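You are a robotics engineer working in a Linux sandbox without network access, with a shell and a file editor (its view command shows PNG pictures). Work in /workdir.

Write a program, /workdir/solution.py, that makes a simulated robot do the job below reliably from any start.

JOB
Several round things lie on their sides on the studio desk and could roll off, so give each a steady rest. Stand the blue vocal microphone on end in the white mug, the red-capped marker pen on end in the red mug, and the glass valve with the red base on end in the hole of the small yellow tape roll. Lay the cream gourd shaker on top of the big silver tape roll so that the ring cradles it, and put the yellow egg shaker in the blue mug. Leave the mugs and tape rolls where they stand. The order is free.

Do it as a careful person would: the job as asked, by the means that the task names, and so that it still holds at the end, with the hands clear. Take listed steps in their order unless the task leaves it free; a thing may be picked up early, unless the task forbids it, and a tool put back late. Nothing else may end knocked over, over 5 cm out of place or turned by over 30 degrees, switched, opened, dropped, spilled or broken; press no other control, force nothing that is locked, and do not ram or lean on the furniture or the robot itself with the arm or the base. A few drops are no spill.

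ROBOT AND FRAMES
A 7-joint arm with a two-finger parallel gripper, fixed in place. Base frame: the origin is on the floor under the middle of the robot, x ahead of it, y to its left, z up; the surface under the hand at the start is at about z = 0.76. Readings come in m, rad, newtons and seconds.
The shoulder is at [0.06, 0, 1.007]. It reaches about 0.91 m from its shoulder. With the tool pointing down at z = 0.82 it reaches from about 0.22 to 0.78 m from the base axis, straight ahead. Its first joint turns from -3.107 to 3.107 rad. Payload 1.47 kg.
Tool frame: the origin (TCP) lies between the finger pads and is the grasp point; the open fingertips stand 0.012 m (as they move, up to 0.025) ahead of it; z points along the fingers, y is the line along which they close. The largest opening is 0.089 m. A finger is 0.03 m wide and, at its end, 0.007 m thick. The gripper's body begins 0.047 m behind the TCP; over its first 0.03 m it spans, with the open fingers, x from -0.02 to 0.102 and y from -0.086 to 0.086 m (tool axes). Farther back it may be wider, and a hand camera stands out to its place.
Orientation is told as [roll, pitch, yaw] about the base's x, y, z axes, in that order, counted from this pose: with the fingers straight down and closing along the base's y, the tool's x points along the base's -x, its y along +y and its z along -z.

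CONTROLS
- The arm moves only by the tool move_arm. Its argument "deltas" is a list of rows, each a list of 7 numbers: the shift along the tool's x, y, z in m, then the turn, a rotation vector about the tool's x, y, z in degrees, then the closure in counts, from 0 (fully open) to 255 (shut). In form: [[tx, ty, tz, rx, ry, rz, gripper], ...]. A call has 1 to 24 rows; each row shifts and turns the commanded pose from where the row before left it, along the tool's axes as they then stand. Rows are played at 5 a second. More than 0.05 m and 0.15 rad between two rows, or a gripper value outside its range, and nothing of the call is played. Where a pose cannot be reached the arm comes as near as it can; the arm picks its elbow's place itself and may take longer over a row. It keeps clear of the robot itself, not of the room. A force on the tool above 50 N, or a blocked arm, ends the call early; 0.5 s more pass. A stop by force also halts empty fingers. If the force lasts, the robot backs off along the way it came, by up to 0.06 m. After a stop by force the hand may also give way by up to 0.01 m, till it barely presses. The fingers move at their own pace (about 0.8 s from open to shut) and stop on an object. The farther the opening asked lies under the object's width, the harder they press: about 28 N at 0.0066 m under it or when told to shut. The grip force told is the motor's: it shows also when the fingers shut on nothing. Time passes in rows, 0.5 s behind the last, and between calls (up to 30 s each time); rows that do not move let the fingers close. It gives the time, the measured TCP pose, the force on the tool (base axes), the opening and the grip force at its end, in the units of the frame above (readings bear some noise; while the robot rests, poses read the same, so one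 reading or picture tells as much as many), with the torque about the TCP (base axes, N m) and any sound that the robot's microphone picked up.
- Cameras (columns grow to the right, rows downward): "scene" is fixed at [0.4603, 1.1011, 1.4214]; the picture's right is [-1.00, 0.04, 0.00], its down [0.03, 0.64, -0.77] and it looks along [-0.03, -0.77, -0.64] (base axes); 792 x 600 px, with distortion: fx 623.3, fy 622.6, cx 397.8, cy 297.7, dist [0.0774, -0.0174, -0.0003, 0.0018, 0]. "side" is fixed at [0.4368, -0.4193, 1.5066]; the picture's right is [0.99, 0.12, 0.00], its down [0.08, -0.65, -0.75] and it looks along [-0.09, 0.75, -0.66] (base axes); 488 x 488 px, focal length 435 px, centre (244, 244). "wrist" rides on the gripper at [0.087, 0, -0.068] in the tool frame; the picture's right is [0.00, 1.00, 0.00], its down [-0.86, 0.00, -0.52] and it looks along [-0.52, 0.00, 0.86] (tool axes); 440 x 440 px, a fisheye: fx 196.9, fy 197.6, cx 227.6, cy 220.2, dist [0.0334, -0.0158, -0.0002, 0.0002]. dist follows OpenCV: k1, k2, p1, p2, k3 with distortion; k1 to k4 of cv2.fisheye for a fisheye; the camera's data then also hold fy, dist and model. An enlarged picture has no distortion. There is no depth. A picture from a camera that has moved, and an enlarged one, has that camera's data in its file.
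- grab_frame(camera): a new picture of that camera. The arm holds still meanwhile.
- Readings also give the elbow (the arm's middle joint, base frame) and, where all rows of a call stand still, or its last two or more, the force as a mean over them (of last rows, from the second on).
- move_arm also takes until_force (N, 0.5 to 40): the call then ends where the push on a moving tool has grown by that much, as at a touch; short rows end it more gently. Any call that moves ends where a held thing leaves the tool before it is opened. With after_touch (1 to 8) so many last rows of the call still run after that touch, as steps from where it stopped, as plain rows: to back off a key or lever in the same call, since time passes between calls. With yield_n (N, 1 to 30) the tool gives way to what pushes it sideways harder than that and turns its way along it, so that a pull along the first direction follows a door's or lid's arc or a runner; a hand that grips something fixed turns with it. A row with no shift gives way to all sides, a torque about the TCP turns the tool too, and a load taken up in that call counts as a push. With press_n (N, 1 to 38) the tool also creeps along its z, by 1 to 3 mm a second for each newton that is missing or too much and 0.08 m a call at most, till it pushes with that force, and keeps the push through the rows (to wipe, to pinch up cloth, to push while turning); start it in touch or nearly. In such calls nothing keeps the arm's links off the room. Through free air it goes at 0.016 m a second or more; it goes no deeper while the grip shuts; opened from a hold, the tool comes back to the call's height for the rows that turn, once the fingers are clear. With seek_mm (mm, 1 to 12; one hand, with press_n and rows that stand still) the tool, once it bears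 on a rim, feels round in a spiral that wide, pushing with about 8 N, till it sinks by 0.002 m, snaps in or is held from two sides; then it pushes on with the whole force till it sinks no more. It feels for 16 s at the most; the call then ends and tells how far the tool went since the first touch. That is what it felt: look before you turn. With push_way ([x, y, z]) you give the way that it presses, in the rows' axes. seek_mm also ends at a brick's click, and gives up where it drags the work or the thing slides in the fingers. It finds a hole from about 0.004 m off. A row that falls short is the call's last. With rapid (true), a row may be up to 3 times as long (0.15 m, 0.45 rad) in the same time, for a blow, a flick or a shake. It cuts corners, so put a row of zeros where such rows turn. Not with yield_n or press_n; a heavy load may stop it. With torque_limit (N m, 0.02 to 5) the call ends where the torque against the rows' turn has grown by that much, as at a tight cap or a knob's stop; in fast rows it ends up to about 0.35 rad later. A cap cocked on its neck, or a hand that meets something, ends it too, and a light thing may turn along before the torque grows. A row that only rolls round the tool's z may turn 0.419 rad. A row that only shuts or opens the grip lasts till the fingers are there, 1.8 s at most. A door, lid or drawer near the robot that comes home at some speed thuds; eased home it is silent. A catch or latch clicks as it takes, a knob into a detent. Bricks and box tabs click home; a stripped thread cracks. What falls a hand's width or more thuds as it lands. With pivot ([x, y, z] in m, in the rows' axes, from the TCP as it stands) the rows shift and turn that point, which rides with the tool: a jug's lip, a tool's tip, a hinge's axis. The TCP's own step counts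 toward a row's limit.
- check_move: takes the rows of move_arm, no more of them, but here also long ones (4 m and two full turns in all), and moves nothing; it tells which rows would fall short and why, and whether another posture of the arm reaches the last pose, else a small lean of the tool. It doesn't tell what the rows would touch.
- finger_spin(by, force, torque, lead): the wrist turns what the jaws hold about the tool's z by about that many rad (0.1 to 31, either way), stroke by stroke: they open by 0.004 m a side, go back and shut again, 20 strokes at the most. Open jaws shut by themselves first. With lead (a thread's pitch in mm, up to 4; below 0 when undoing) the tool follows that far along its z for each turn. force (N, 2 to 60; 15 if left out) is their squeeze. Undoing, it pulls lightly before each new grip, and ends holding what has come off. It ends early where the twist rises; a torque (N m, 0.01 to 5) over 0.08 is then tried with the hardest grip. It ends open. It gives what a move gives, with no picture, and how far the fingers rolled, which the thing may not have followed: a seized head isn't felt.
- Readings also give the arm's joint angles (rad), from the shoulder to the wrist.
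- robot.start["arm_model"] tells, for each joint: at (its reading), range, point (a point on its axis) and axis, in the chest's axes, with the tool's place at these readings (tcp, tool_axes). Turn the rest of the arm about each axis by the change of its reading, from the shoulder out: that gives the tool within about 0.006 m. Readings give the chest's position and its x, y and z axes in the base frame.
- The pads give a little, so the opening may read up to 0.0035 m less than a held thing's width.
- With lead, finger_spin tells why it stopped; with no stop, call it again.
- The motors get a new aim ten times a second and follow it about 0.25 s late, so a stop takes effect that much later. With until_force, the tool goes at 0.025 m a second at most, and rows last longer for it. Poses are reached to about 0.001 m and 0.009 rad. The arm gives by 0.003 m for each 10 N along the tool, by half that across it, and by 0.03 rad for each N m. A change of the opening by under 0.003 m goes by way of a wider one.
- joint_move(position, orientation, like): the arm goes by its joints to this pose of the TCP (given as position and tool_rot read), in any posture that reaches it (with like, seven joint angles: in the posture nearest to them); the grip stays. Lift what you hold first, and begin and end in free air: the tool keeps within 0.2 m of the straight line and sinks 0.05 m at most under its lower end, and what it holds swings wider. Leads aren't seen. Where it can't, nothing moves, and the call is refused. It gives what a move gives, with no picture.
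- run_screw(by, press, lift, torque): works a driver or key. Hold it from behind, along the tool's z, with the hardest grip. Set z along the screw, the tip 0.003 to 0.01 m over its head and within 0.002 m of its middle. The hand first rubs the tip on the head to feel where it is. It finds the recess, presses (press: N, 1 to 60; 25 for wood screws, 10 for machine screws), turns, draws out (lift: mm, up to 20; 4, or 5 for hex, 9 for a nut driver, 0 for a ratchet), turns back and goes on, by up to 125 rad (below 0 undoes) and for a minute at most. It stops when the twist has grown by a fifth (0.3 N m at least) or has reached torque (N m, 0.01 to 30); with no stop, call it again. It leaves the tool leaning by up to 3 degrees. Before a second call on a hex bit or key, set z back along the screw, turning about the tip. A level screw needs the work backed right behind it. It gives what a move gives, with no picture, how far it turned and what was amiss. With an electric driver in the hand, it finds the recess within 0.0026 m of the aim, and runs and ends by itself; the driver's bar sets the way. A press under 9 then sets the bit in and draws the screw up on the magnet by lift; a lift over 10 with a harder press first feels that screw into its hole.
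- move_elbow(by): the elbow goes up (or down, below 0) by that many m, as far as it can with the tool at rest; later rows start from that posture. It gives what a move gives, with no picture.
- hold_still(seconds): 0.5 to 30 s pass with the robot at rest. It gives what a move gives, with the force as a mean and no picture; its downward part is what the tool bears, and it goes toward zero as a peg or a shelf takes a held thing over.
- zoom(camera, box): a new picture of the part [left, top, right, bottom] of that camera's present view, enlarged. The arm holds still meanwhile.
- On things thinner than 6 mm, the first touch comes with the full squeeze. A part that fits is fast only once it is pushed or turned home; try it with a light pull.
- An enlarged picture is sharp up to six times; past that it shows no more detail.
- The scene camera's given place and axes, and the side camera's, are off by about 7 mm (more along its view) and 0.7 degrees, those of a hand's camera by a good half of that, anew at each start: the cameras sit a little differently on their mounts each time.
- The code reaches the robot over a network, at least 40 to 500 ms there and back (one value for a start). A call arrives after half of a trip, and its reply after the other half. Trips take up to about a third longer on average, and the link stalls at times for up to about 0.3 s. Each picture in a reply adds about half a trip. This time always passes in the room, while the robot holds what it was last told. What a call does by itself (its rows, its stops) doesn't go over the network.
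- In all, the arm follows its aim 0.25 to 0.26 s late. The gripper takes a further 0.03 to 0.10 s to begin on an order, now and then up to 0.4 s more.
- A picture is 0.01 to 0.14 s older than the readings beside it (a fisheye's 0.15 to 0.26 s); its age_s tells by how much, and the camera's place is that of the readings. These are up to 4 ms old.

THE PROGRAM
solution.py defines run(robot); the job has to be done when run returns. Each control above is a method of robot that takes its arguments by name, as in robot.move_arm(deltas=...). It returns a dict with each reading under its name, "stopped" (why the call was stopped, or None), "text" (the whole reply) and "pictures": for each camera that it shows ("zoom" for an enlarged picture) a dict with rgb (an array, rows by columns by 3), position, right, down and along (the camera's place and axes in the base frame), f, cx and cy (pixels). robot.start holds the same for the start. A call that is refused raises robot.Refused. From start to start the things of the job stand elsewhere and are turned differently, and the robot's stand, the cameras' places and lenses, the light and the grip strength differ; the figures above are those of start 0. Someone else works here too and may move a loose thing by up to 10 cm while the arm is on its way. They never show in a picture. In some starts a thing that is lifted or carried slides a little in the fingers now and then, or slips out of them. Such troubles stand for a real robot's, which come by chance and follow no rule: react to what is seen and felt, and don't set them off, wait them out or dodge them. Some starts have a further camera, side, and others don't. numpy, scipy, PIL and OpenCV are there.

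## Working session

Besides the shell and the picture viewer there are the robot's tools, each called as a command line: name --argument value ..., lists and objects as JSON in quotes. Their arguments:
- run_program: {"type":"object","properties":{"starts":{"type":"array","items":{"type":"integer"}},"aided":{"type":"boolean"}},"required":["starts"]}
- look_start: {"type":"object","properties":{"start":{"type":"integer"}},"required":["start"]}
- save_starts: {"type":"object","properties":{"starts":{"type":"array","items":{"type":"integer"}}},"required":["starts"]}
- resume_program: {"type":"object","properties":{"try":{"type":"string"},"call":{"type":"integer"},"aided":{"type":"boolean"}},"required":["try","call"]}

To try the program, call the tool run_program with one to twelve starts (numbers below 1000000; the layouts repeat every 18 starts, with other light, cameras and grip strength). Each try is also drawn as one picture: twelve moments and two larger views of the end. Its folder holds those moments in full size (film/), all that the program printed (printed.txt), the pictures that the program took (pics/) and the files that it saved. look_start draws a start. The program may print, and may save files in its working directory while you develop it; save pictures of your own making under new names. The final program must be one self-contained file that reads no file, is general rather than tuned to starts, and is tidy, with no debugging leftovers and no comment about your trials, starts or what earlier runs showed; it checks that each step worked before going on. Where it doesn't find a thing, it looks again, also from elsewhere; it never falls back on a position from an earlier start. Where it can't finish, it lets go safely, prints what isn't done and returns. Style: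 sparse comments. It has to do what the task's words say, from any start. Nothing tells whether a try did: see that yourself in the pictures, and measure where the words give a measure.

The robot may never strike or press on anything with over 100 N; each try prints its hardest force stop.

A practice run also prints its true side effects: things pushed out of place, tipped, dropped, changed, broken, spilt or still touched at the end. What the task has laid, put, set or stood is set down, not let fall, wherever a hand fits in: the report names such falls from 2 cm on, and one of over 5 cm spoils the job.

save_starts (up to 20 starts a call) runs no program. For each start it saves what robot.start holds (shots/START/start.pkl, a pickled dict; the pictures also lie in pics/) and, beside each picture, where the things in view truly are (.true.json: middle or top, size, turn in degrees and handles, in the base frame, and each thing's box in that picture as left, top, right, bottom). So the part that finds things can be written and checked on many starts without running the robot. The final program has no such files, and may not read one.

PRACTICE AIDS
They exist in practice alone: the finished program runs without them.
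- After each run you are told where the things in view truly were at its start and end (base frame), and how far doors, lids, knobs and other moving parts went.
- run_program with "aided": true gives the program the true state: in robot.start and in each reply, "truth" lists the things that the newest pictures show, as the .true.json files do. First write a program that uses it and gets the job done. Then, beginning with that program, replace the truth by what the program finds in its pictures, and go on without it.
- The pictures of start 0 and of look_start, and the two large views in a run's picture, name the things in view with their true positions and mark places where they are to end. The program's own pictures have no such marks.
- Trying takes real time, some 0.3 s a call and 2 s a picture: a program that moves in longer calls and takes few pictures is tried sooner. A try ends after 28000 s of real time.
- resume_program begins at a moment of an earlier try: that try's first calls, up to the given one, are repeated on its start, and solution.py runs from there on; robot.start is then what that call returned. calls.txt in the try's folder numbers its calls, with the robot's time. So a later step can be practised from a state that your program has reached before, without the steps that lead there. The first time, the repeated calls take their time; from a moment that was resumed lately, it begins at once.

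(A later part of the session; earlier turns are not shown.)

```bash
cd /workdir; ls; ls dev src runs; wc -l src/*.py; cat dev/build.sh; cat solution.py
```

```text
dev
pics
runs
shots
solution.py
src
start0
v
dev:
__pycache__
base.py
build.sh
cal.pkl
draw.py
guard.py
lamp.py
logs.py
mont.py
phys.py
prog.py
rooms.pkl
show1.py
stats.py
t_cal.py
t_lamp.py
t_plan.py
t_search.py
t_survey.py
truth.py
v_room.py

runs:
002_start0
003_start14
004_start14
005_start14
006_start14
008_start0
010_start1
011_start2
012_start11
012_start3
012_start4

src:
a_head.py
b_shapes.py
c_vision.py
d_room.py
e_body.py
f_plan.py
g_arm.py
h_eyes.py
i_job.py
   58 src/a_head.py
   86 src/b_shapes.py
  359 src/c_vision.py
  164 src/d_room.py
  114 src/e_body.py
  250 src/f_plan.py
   61 src/g_arm.py
   46 src/h_eyes.py
  388 src/i_job.py
 1526 total
cd /workdir/src; cat $(ls *.py | sort) > /workdir/dev/prog.py
import sys,time; sys.path.insert(0,'/workdir/dev')
from prog import *
from guard import Guard
from truth import convert
def run(robot):
    t=time.time(); robot=Guard(robot,300,100)
    try:
        job=Job(robot); job.survey()
        T=convert(robot.start['truth'])
        print('t',time.strftime('%T'),round(time.time()-t),round(robot.waited),{c:np.round(e*1000,1).tolist() for c,e in job.eyes.errors.items()}, job.room.lamp and np.round(job.room.lamp[0],3))
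        print([(n,round(th.score,2),round(1000*norm(level(th.centre-T[n][0])),1)) for n,th in job.room.things.items() if n in T])
    finally: robot.save()
```

```bash
cd /workdir; cat src/a_head.py src/b_shapes.py src/c_vision.py
```

```text
"""Gives the round things on the studio desk a steady rest in the mugs and tape rolls."""
from dataclasses import dataclass, replace
from itertools import islice

import cv2
import numpy as np
from scipy.sparse.csgraph import dijkstra
from scipy.spatial.transform import Rotation

DESK = 0.76
UP = np.array([0.0, 0.0, 1.0])
SHOULDER = np.array([0.06, 0.0, 0.0])
TOOL_DOWN = np.diag([-1.0, 1.0, -1.0])


class Trouble(Exception):
    """A step did not go as planned."""


def norm(v):
    return np.linalg.norm(v, axis=-1)


def unit(v):
    v = np.asarray(v, float)
    return v / np.maximum(norm(v), 1e-12)[..., None]


def dot(a, b):
    return np.sum(a * b, axis=-1)


def level(v):
    return np.asarray(v, float) * [1, 1, 0]


def heading(angle):
    return np.stack([np.cos(angle), np.sin(angle), np.zeros_like(angle)], -1)


def turn(vector):
    return Rotation.from_rotvec(vector).as_matrix()


def angle_between(a, b):
    return np.arccos(np.clip(dot(a, b), -1, 1))


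def ramp(x, zero, one):
    return np.clip((x - zero) / (one - zero), 0, 1)


def tool_axes(z, x):
    z = unit(z)
    x = unit(x - dot(x, z)[..., None] * z)
    return np.stack([x, np.cross(z, x), z], -1)


# ---------------------------------------------------------------- shapes

class Shape:
    """A body of revolution. Its outline lists (height, radius, colour up to the next point), in mm."""

    def __init__(self, outline, key, rest=0.0, droop=0.0, hollow=False):
        self.s = np.array([p[0] for p in outline]) / 1000
        self.r = np.array([p[1] for p in outline]) / 1000
        self.colours = np.array([COLOURS.index(p[2]) for p in outline[:-1]])
        self.normals = unit(np.stack([np.diff(self.s), -np.diff(self.r)], -1))
        self.lengths = np.hypot(np.diff(self.s), np.diff(self.r))
        self.foot, self.top, self.radius = self.s.min(), self.s.max(), self.r.max()
        self.bore = self.r[-1] if hollow else 0.0
        self.key, self.rest, self.droop, self.hollow = COLOURS.index(key), rest, droop, hollow

    def radius_at(self, s):
        last = np.argmax(self.s) + 1
        return np.interp(s, self.s[:last], self.r[:last])

    def stations(self, spacing):
        """Points along the outline: their segment, height and radius."""
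        counts = np.maximum(1, np.round(self.lengths / spacing)).astype(int)
        i = np.repeat(np.arange(len(counts)), counts)
        t = np.concatenate([(np.arange(n) + 0.5) / n for n in counts])
        return i, self.s[i] + t * np.diff(self.s)[i], self.r[i] + t * np.diff(self.r)[i]

    def lying(self, xy, yaw):
        centre = np.concatenate([xy, np.full(np.shape(yaw) + (1,), DESK + self.rest)], -1)
        if self.hollow:
            return centre, np.broadcast_to(UP, centre.shape)
        return centre, unit(heading(yaw) + self.droop * UP)


COLOURS = ("any", "red", "blue", "yellow", "cream", "white", "grey", "dark", "card", "wood")
WOOD = COLOURS.index("wood")


def mug(colour):
    return Shape([(2, 38.5, colour), (94, 39, "white" if colour == "any" else "any"), (94.1, 35.7, "grey"), (70, 35.5, None)],
                 "grey" if colour == "any" else colour, hollow=True)


SHAPES = {
    "red mug": mug("red"),
    "blue mug": mug("blue"),
    "silver roll": Shape([(0, 57.5, "any"), (48, 57.5, "white"), (48, 40.8, "card"), (48, 38, "card"),
                          (25, 38, None)], "white", hollow=True),
    "yellow roll": Shape([(0, 31, "yellow"), (19, 31, "yellow"), (19, 20.3, "any"), (19, 17.25, "card"),
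                          (9, 17.25, None)], "yellow", hollow=True),
    "white mug": mug("any"),
    "microphone": Shape([(-105, 0, "blue"), (-105, 13.5, "blue"), (-102, 15.8, "blue"), (42, 16, "dark"),
                         (43, 17.5, "dark"), (58, 20, "grey"), (74, 24, "grey"), (88, 22, "grey"),
                         (101, 13.5, "grey"), (105.5, 0, None)], "blue", rest=0.0206, droop=0.044),
    "gourd": Shape([(-68, 0, "any"), (-68, 19, "cream"), (-46, 30.5, "cream"), (-20, 34.3, "cream"),
                    (20, 34.3, "cream"), (46, 30.5, "cream"), (68, 19, "any"), (68, 0, None)], "cream", rest=0.035),
    "egg": Shape([(-28, 0, "yellow"), (-27.5, 11.5, "yellow"), (-18, 20, "yellow"), (-4, 22, "yellow"),
                  (16, 17, "yellow"), (26.5, 8, "yellow"), (28, 0, None)], "yellow", rest=0.0215),
    "pen": Shape([(-67.5, 0, "red"), (-67.5, 8.2, "red"), (-59, 8.4, "white"), (20.5, 8.4, "red"),
                  (22, 8.9, "red"), (64, 8.8, "red"), (67.5, 7, "red"), (67.5, 0, None)], "red", rest=0.009),
    "valve": Shape([(-35, 0, "any"), (-35, 15.7, "red"), (-12, 15.7, "dark"), (-11, 15.3, "dark"),
                    (35, 15.3, "dark"), (46, 11, "any"), (52, 0, None)], "red", rest=0.0155),
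}


@dataclass
class Thing:
    name: str
    centre: np.ndarray
    axis: np.ndarray
    score: float = 0.0
    side: tuple = (0.0, 0.0, 1.0)   # the side that was on top as it lay

    @property
    def shape(self):
        return SHAPES[self.name]

    def point(self, s):
        return self.centre + np.multiply.outer(s, self.axis)

    def in_tool(self, p, R):
        return replace(self, centre=(self.centre - p) @ R, axis=self.axis @ R, side=self.side @ R)

    def in_room(self, p, R):
        return replace(self, centre=p + R @ self.centre, axis=R @ self.axis, side=R @ self.side)


# ---------------------------------------------------------------- pictures

class Lens:
    """A camera at one pose. `error` is the correction of its mount: a shift and a turn in its own axes."""

    def __init__(self, data, error):
        self.told = np.array(data["position"], float)
        self.told_axes = Rotation.from_matrix([data["right"], data["down"], data["along"]]).as_matrix()
        self.focal = np.array([data["f"], data.get("fy", data["f"])])
        self.middle = np.array([data["cx"], data["cy"]])
        self.size = np.array(data["rgb"].shape[1::-1])
        self.dist, self.model, self.error = data.get("dist"), data.get("model"), error

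    @property
    def position(self):
        return self.told + self.error[:3] @ self.told_axes

    def project(self, points):
        axes = turn(self.error[3:]).T @ self.told_axes
        x, y, z = np.moveaxis((points - self.position) @ axes.T, -1, 0)
        if self.model == "fisheye":
            r = np.hypot(x, y) + 1e-12
            angle = np.arctan2(r, z)
            gain = angle * np.polyval([*self.dist[::-1], 1], np.minimum(angle, 1.5) ** 2) / r
            x, y = x * gain, y * gain
        else:
            x, y = x / np.maximum(z, 1e-3), y / np.maximum(z, 1e-3)
            if self.dist is not None:
                k1, k2, p1, p2, k3 = self.dist
                r2 = np.minimum(x * x + y * y, 1.5)
                gain = np.polyval([k3, k2, k1, 1], r2)
                x, y = (x * gain + 2 * p1 * x * y + p2 * (r2 + 2 * x * x),
                        y * gain + 2 * p2 * x * y + p1 * (r2 + 2 * y * y))
        return np.stack([x, y], -1) * self.focal + self.middle - 0.5

    def covers(self, uv, border=2):
        inside = np.all((uv > border) & (uv < self.size - 1 - border), -1)
        if self.model == "fisheye":
            inside &= norm(uv - self.middle) < 0.47 * self.size[0]
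        return inside


def colour_maps(rgb):
    """How well each pixel fits each of COLOURS."""
    hue, sat, val = cv2.split(cv2.cvtColor(rgb / 255, cv2.COLOR_RGB2HSV))
    hue = (hue + 60) % 360 - 60
    lit = ramp(val, 0.04, 0.1)
    glare = ramp(val, 0.85, 0.97)
    warm = ramp(hue, 14, 22) * ramp(hue, 75, 65)
    maps = {
        "any": np.ones_like(hue),
        "red": ramp(hue, -35, -20) * ramp(hue, 21, 13) * ramp(sat, 0.25, 0.5) * lit,
        "blue": ramp(hue, 190, 208) * ramp(hue, 275, 245) * ramp(sat, 0.1, 0.3) * lit,
        "yellow": warm * ramp(hue + 20 * sat, 49, 55) * ramp(sat + 0.15 * glare, 0.42, 0.6) * lit,
        "cream": np.maximum(ramp(hue, 37, 45) * ramp(hue, 110, 80) * ramp(sat, 0.03, 0.1), glare)
        * ramp(sat - 0.15 * glare, 0.5, 0.36) * ramp(val, 0.25, 0.45),
        "white": ramp(sat - 0.15 * glare, 0.3, 0.15) * ramp(val, 0.2, 0.4),
        "grey": ramp(sat, 0.38, 0.22) * lit,
        "dark": np.maximum(ramp(val, 0.55, 0.35), ramp(sat, 0.33, 0.2)) * ramp(sat * val, 0.3, 0.18),
        "card": np.maximum(warm * ramp(sat, 0.1, 0.22), ramp(val, 0.2, 0.1)),
        "wood": np.maximum(warm * ramp(sat, 0.14, 0.27) * ramp(val, 0.1, 0.22), glare * ramp(hue, 120, 80)),
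    }
    return np.stack([maps[name] for name in COLOURS], -1)


class Picture(Lens):
    def __init__(self, data, error, hides):
        super().__init__(data, error)
        self.rgb = cv2.GaussianBlur(data["rgb"].astype(np.float32), (0, 0), 0.6)
        self.maps = np.round(255 * colour_maps(self.rgb)).astype(np.uint8)
        self.hides = hides

    def colour(self, uv, which):
        u, v = np.moveaxis(np.clip(np.round(uv), 0, self.size - 1).astype(int), -1, 0)
        return self.maps[v, u, which] / 255

    def shows(self, points, uv, name=None):
        seen = self.covers(uv)
        seen[seen] = ~self.hides(self.position, points[seen], name)
        return seen


def facing_axes(centre, axis, eye):
    """The directions across the axis, toward the eye and sideways, and the eye's distance and height."""
    height = dot(eye - centre, axis)
    across = eye - centre - height[..., None] * axis + 1e-7
    toward = unit(across)
    return toward, np.cross(axis, toward), norm(across), height


def colour_score(name, centres, axes, picture, hasty=False):
    """For many poses: how well the surface has its colours, whether it is on wood, and how much of it shows."""
    shape = SHAPES[name]
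    toward, side, far, height = facing_axes(centres, axes, picture.position)
    basis = np.stack([axes, toward, side], 1)
    i, s, r = shape.stations(0.014)
    angles = np.radians(np.arange(0, 360, 30) if shape.hollow else [-35, 0, 35])
    keep = shape.colours[i] > 0
    i, s, r = (np.repeat(a[keep], len(angles)) for a in (i, s, r))
    phi = np.resize(angles, len(i))
    points = centres[:, None] + np.stack([s, r * np.cos(phi), r * np.sin(phi)], -1) @ basis
    facing = shape.normals[i, 0] * (far[:, None] * np.cos(phi) - r) + shape.normals[i, 1] * (height[:, None] - s)
    uv = picture.project(points)
    weight = ramp(facing / np.hypot(far, height)[:, None], 0.05, 0.5) * np.minimum(shape.lengths[i], 0.014)
    seen = weight * (picture.covers(uv) if hasty else picture.shows(points, uv, name))
    fits = picture.colour(uv, shape.colours[i]) * seen
    inside = np.ones(len(centres))
    for colour in np.unique(shape.colours[i]):
        part = shape.colours[i] == colour
        inside *= (fits[:, part].sum(1) + 0.002) / (seen[:, part].sum(1) + 0.003)

    if shape.hollow:
        phi = np.radians(np.arange(-100, 101, 20))
        rim = (shape.radius + 0.01) * np.stack([0 * phi, np.cos(phi), np.sin(phi)], -1)
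        around = np.concatenate([rim, [[shape.top, -shape.radius - 0.01, 0]]])
    else:
        s = np.linspace(shape.foot + 0.006, shape.top - 0.006, 7)
        r = shape.radius_at(s) + 0.008
        beyond = 0.008 + 0.5 * shape.radius
        around = np.concatenate([np.stack([s, 0 * s, r], -1), np.stack([s, 0 * s, -r], -1),
                                 [[shape.foot - beyond, 0, 0], [shape.top + beyond, 0, 0]] * 2])
    uv = picture.project(centres[:, None] + around @ basis)
    apart = 1 - 0.75 * picture.colour(uv, shape.key).mean(1)
    on_desk = ramp(picture.colour(uv, WOOD).mean(1), -0.1, 0.4)
    return inside * apart, on_desk, seen.sum(1) / (weight.sum(1) + 1e-9)


def contour(thing, eye, spacing):
    """Points on the edges that an eye sees, the edges' directions, and the colours on their inner side."""
    shape = thing.shape
    toward, side, far, height = facing_axes(thing.centre, thing.axis, eye)

    def radial(phi):
        return np.outer(np.cos(phi), toward) + np.outer(np.sin(phi), side)

    def facing(i, s, r, phi):
        return shape.normals[i, 0] * (far * np.cos(phi) - r) + shape.normals[i, 1] * (height - s) > 0

    def slope(i, phi):
        return np.outer(shape.normals[i, 0], thing.axis) - shape.normals[i, 1][:, None] * radial(phi)

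    parts = []
    i, s, r = shape.stations(spacing)
    cos = (r - shape.normals[i, 1] * (height - s) / np.maximum(shape.normals[i, 0], 1e-6)) / far
    keep = (np.abs(cos) < 0.98) & (shape.normals[i, 0] > 0.1)
    i, s, r, cos = i[keep], s[keep], r[keep], cos[keep]
    for sign in (1, -1):
        phi = sign * np.arccos(cos)
        parts.append((thing.point(s) + r[:, None] * radial(phi), slope(i, phi), -radial(phi), shape.colours[i]))
    for k in range(0 if shape.hollow else 1, len(shape.s) - 1):
        s, r = shape.s[k], shape.r[k]
        phi = np.linspace(0, 2 * np.pi, int(2 * np.pi * r / spacing) + 6, endpoint=False)
        above = facing(k, s, r, phi)
        below = facing(k - 1, s, r, phi) & (k > 0)
        keep = (above | below) if shape.colours[k] != shape.colours[k - 1] else (above != below)
        upper = above & (~below | (shape.colours[k - 1] == 0))
        phi, i, sign = phi[keep], np.where(upper, k, k - 1)[keep], np.where(upper, 1, -1)[keep]
        parts.append((thing.point(s) + r * radial(phi), radial(phi + np.pi / 2),
                      sign[:, None] * slope(i, phi), shape.colours[i]))
    return [np.concatenate(column) for column in zip(*parts)]


@dataclass
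class Edges:
    points: np.ndarray
    normals: np.ndarray   # how a shift of the point moves its edge, per m
    offsets: np.ndarray   # where the edge was found, in m
    strength: np.ndarray
    pixel: float


def find_edges(thing, picture, reach):
    """Searches across each expected edge, up to `reach` m, for the real one."""
    pixel = norm(thing.centre - picture.position) / picture.focal[0]
    points, tangents, inward, colours = contour(thing, picture.position, max(0.002, 2 * pixel))
    uv = picture.project(points)
    seen = picture.shows(points, uv, thing.name)
    if seen.sum() < 8:
        return None
    points, tangents, inward, colours, uv = (a[seen] for a in (points, tangents, inward, colours, uv))
    jacobian = (picture.project(points[:, None] + 1e-4 * np.eye(3)) - uv[:, None]) / 1e-4
    along = unit(np.einsum("ni,nij->nj", tangents, jacobian))
    out = along[:, ::-1] * [1, -1]
    out *= np.where(dot(np.einsum("ni,nij->nj", inward, jacobian), out) > 0, -1, 1)[:, None]
    normals = np.einsum("nij,nj->ni", jacobian, out)
    scale = norm(normals)
    width = np.maximum(reach * scale, 1.5)
    steps = np.arange(-int(width.max()) - 4, int(width.max()) + 5)
    line = uv[:, None] + steps[:, None] * out[:, None]
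    profile = sum(cv2.remap(picture.rgb, (line + k * along[:, None]).astype(np.float32), None, cv2.INTER_LINEAR,
                            borderMode=cv2.BORDER_REPLICATE) for k in (-1.5, 0, 1.5)) / 3
    change = np.roll(profile, -1, 1) - np.roll(profile, 1, 1)
    mean = (np.roll(profile, -2, 1) + np.roll(profile, 2, 1)) / 2 + 20
    shade = dot(change, unit(mean))
    # A change of tint counts for more than one of brightness, which may be only a shadow.
    response = np.sqrt(0.25 * shade ** 2 + 4 * np.maximum(norm(change) ** 2 - shade ** 2, 0)) / norm(mean)
    peak = (response >= np.roll(response, 1, 1)) & (response > np.roll(response, -1, 1))
    inner = picture.colour(line - 2.5 * out[:, None], colours[:, None])
    strength = response / (response + 0.06) * (0.4 + 0.6 * inner) * peak * (np.abs(steps) <= width[:, None] + 0.5)
    best = np.argmax(strength * (1 - 0.5 * np.minimum(np.abs(steps) / width[:, None], 1)), 1)
    best = np.clip(best, 1, len(steps) - 2)
    rows = np.arange(len(points))
    a, b, c = (response[rows, best + k] for k in (-1, 0, 1))
    offsets = steps[best] + np.clip(0.5 * (c - a) / np.maximum(2 * b - a - c, 1e-9), -0.5, 0.5)
    return Edges(points, normals / scale[:, None], offsets / scale, strength[rows, best], pixel)


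def robust_solve(rows, offsets, strength, noise, spread, reach, shift=0.0):
    """Least squares that discounts stray edges; the unknowns have a prior of `spread` around -shift."""
    x = np.zeros(rows.shape[1])
    for scale in (1.0, 0.6, 0.35, 0.25):
        tolerance = np.maximum(scale * reach, noise)
        weight = strength ** 2 / (1 + ((offsets - rows @ x) / tolerance) ** 2) ** 2 / (3 * tolerance) ** 2
        x = np.linalg.solve((rows.T * weight) @ rows + np.diag(spread ** -2.0),
                            rows.T @ (weight * offsets) - shift / spread ** 2)
    return x


def edge_noise(edges):
    return np.full(len(edges.points), 0.0003 + 0.5 * edges.pixel)


ON_DESK = (np.eye(3), np.array([0.03, 0.03, 1e-5, 1e-5, 1e-5, 0.5]))


def fit(thing, pictures, reach, freedom=ON_DESK):
    """Moves a thing's outline onto the edges in the pictures. `freedom`: axes, and spreads along and about them."""
    basis, spread = freedom
    shift = np.zeros(6)
    for span in np.geomspace(reach, 0.0012, 6):
        found = [e for e in (find_edges(thing, picture, span) for picture in pictures) if e]
        if not found:
            break
        points, normals, offsets, strength = (np.concatenate([getattr(e, field) for e in found])
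                                              for field in ("points", "normals", "offsets", "strength"))
        rows = np.hstack([normals @ basis, np.cross(points - thing.centre, normals) @ basis])
        noise = np.concatenate([edge_noise(e) for e in found])
        step = robust_solve(rows, offsets, strength, noise, spread, span, shift)
        shift += step
        thing = replace(thing, centre=thing.centre + basis @ step[:3], axis=turn(basis @ step[3:]) @ thing.axis)
    return replace(thing, score=match(thing, pictures))


def best_views(scores, seen):
    """The mean score of the two best views, in rows; glare or shade may spoil the others."""
    order = np.argsort(-scores, 0)
    scores, seen = np.take_along_axis(scores, order, 0), np.take_along_axis(seen, order, 0)
    weight = seen * (0.1 + np.clip((2 - np.cumsum(seen, 0)) / (seen + 1e-9) + 1, 0, 1))
    return np.sum(weight * scores, 0) / np.maximum(weight.sum(0), min(0.4 * len(seen), 2))


def match(thing, pictures):
    """From 0 to 1: how well the pictures show this thing at this pose."""
    scores, weights = np.zeros((2, len(pictures)))
    for k, picture in enumerate(pictures):
        colour, _, seen = colour_score(thing.name, thing.centre[None], thing.axis[None], picture)
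        edges = find_edges(thing, picture, 0.0015)
        if edges and seen[0] > 0.15:
            near = np.exp(-0.5 * (edges.offsets / (0.0005 + 0.6 * edges.pixel)) ** 2)
            scores[k], weights[k] = np.mean(near * ramp(edges.strength, 0.15, 0.55)) * colour[0] ** 0.5, seen[0]
    return float(best_views(scores, weights))


def strongest(points, scores, count, apart):
    """Indices of the best points that lie apart from each other."""
    scores, chosen = scores.copy(), []
    while len(chosen) < count and scores.size and scores.max() > 0:
        chosen.append(np.argmax(scores))
        scores[norm(points - points[chosen[-1]]) < apart] = 0
    return chosen


def grid(low, high, step):
    return np.stack(np.meshgrid(*(np.arange(a, b, step) for a, b in zip(low, high)), indexing="ij"), -1)


def best_poses(name, centres, axes, pictures, freedom, count):
    """Fits the most promising of many poses to the pictures, best first."""
    def promise(rows, hasty):
        colour, on_desk, seen = np.transpose([colour_score(name, centres[rows], axes[rows], picture, hasty)
                                              for picture in pictures], (1, 0, 2))
        return best_views(colour * (on_desk if freedom is ON_DESK else 1), seen)

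    rows, places = np.arange(len(centres)), np.hstack([centres, 0.025 * axes])
    size = min(SHAPES[name].radius, 0.02)
    if len(rows) > 600:
        scores = np.concatenate([promise(part, True) for part in np.array_split(rows, len(rows) // 3000 + 1)])
        rows = np.array(strongest(places, scores, 400, 0.4 * size), int)
    picks = strongest(places[rows], promise(rows, False), count, size) if len(rows) else []
    found = [fit(Thing(name, centres[k], axes[k]), pictures, 0.008, freedom) for k in rows[picks]]
    return sorted(found, key=lambda thing: -thing.score)


def search(name, pictures, middle, span, free=None):
    """Where this thing may rest on the desk, best first. `free` tells which points it can take up."""
    shape = SHAPES[name]
    xy = grid(middle[:2] - span, middle[:2] + span, 0.007 if shape.radius > 0.03 else 0.005).reshape(-1, 2)
    xy = xy[(norm(xy - middle[:2]) < span) & (norm(xy) > 0.15) & (norm(xy) < 1.05)]
    i, s, _ = shape.stations(0.002)
    key = np.median(s[shape.colours[i] == shape.key])
    cells, _ = shape.lying(xy, np.zeros(len(xy)))
    votes, views = np.zeros((2, len(xy)))
    for picture in pictures:
        points = cells
        if shape.hollow:
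            out = 0.0 if shape.key == COLOURS.index("grey") else shape.radius - 0.006
            points = cells + key * UP + out * unit(level(picture.position - cells))
        uv = picture.project(points)
        views += picture.covers(uv)
        votes += picture.covers(uv) * picture.colour(uv, shape.key) * near_desk(picture, uv)
    use = np.flatnonzero(votes > 0.28 * np.maximum(views, 1))
    yaws = np.radians([0] if shape.hollow else np.arange(0, 180 if name == "gourd" else 360,
                                                         20 if shape.radius > 0.021 > shape.top / 4 else 10))
    use = use[np.argsort(-votes[use])[:30000 // len(yaws)]]
    centres, axes = shape.lying(np.repeat(xy[use], len(yaws), 0), np.tile(yaws, len(use)))
    if not shape.hollow:
        centres = centres - key * level(axes)
    keep = free(centres) if free else slice(None)
    return best_poses(name, centres[keep], axes[keep], pictures, ON_DESK, int(3 + 12 * span))


def near_desk(picture, uv):
    size = int(0.1 * picture.focal[0] / max(picture.position[2] - DESK, 0.1)) | 1
    u, v = np.clip(np.round(uv), 0, picture.size - 1).astype(int).T
    return cv2.blur(picture.maps[..., WOOD], (size, size))[v, u] > 25


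def calibrate(sightings, spreads, loose=0.03):
    """Corrects the cameras' mounts so that all pictures agree on where the rings stand.

    `sightings` pairs pictures with the rings as they appear in them; `spreads` lists (error, its spread).
    """
    rings = {ring.name: ring for _, ring in sightings}
    column = {name: 2 * k for k, name in enumerate(rings)}
    column.update({id(error): 2 * len(rings) + 6 * k for k, (error, _) in enumerate(spreads)})
    spread = np.concatenate([np.full(2 * len(rings), loose)] + [s for _, s in spreads])
    for reach in (0.04, 0.008, 0.003, 0.0015, 0.0012):
        parts = []
        for picture, ring in sightings:
            seen = ring if reach > 0.01 else rings[ring.name]
            edges = find_edges(seen, picture, min(reach, 0.003))
            if not edges:
                continue
            rows = np.zeros((len(edges.points), len(spread)))
            k, c = column[ring.name], column[id(picture.error)]
            rows[:, k:k + 2] = edges.normals[:, :2]
            rows[:, c:c + 3] = -edges.normals @ picture.told_axes.T
            rows[:, c + 3:c + 6] = -np.cross(edges.points - picture.position, edges.normals) @ picture.told_axes.T
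            parts.append((rows, edges.offsets + edges.normals @ (seen.centre - rings[ring.name].centre),
                          edges.strength, edge_noise(edges)))
        shift = np.concatenate([np.zeros(2 * len(rings))] + [error for error, _ in spreads])
        step = robust_solve(*map(np.concatenate, zip(*parts)), spread, reach, shift)
        for name, ring in rings.items():
            rings[name] = replace(ring, centre=ring.centre + [*step[column[name]:column[name] + 2], 0])
        for error, _ in spreads:
            error += step[column[id(error)]:column[id(error)] + 6]
    return rings
```

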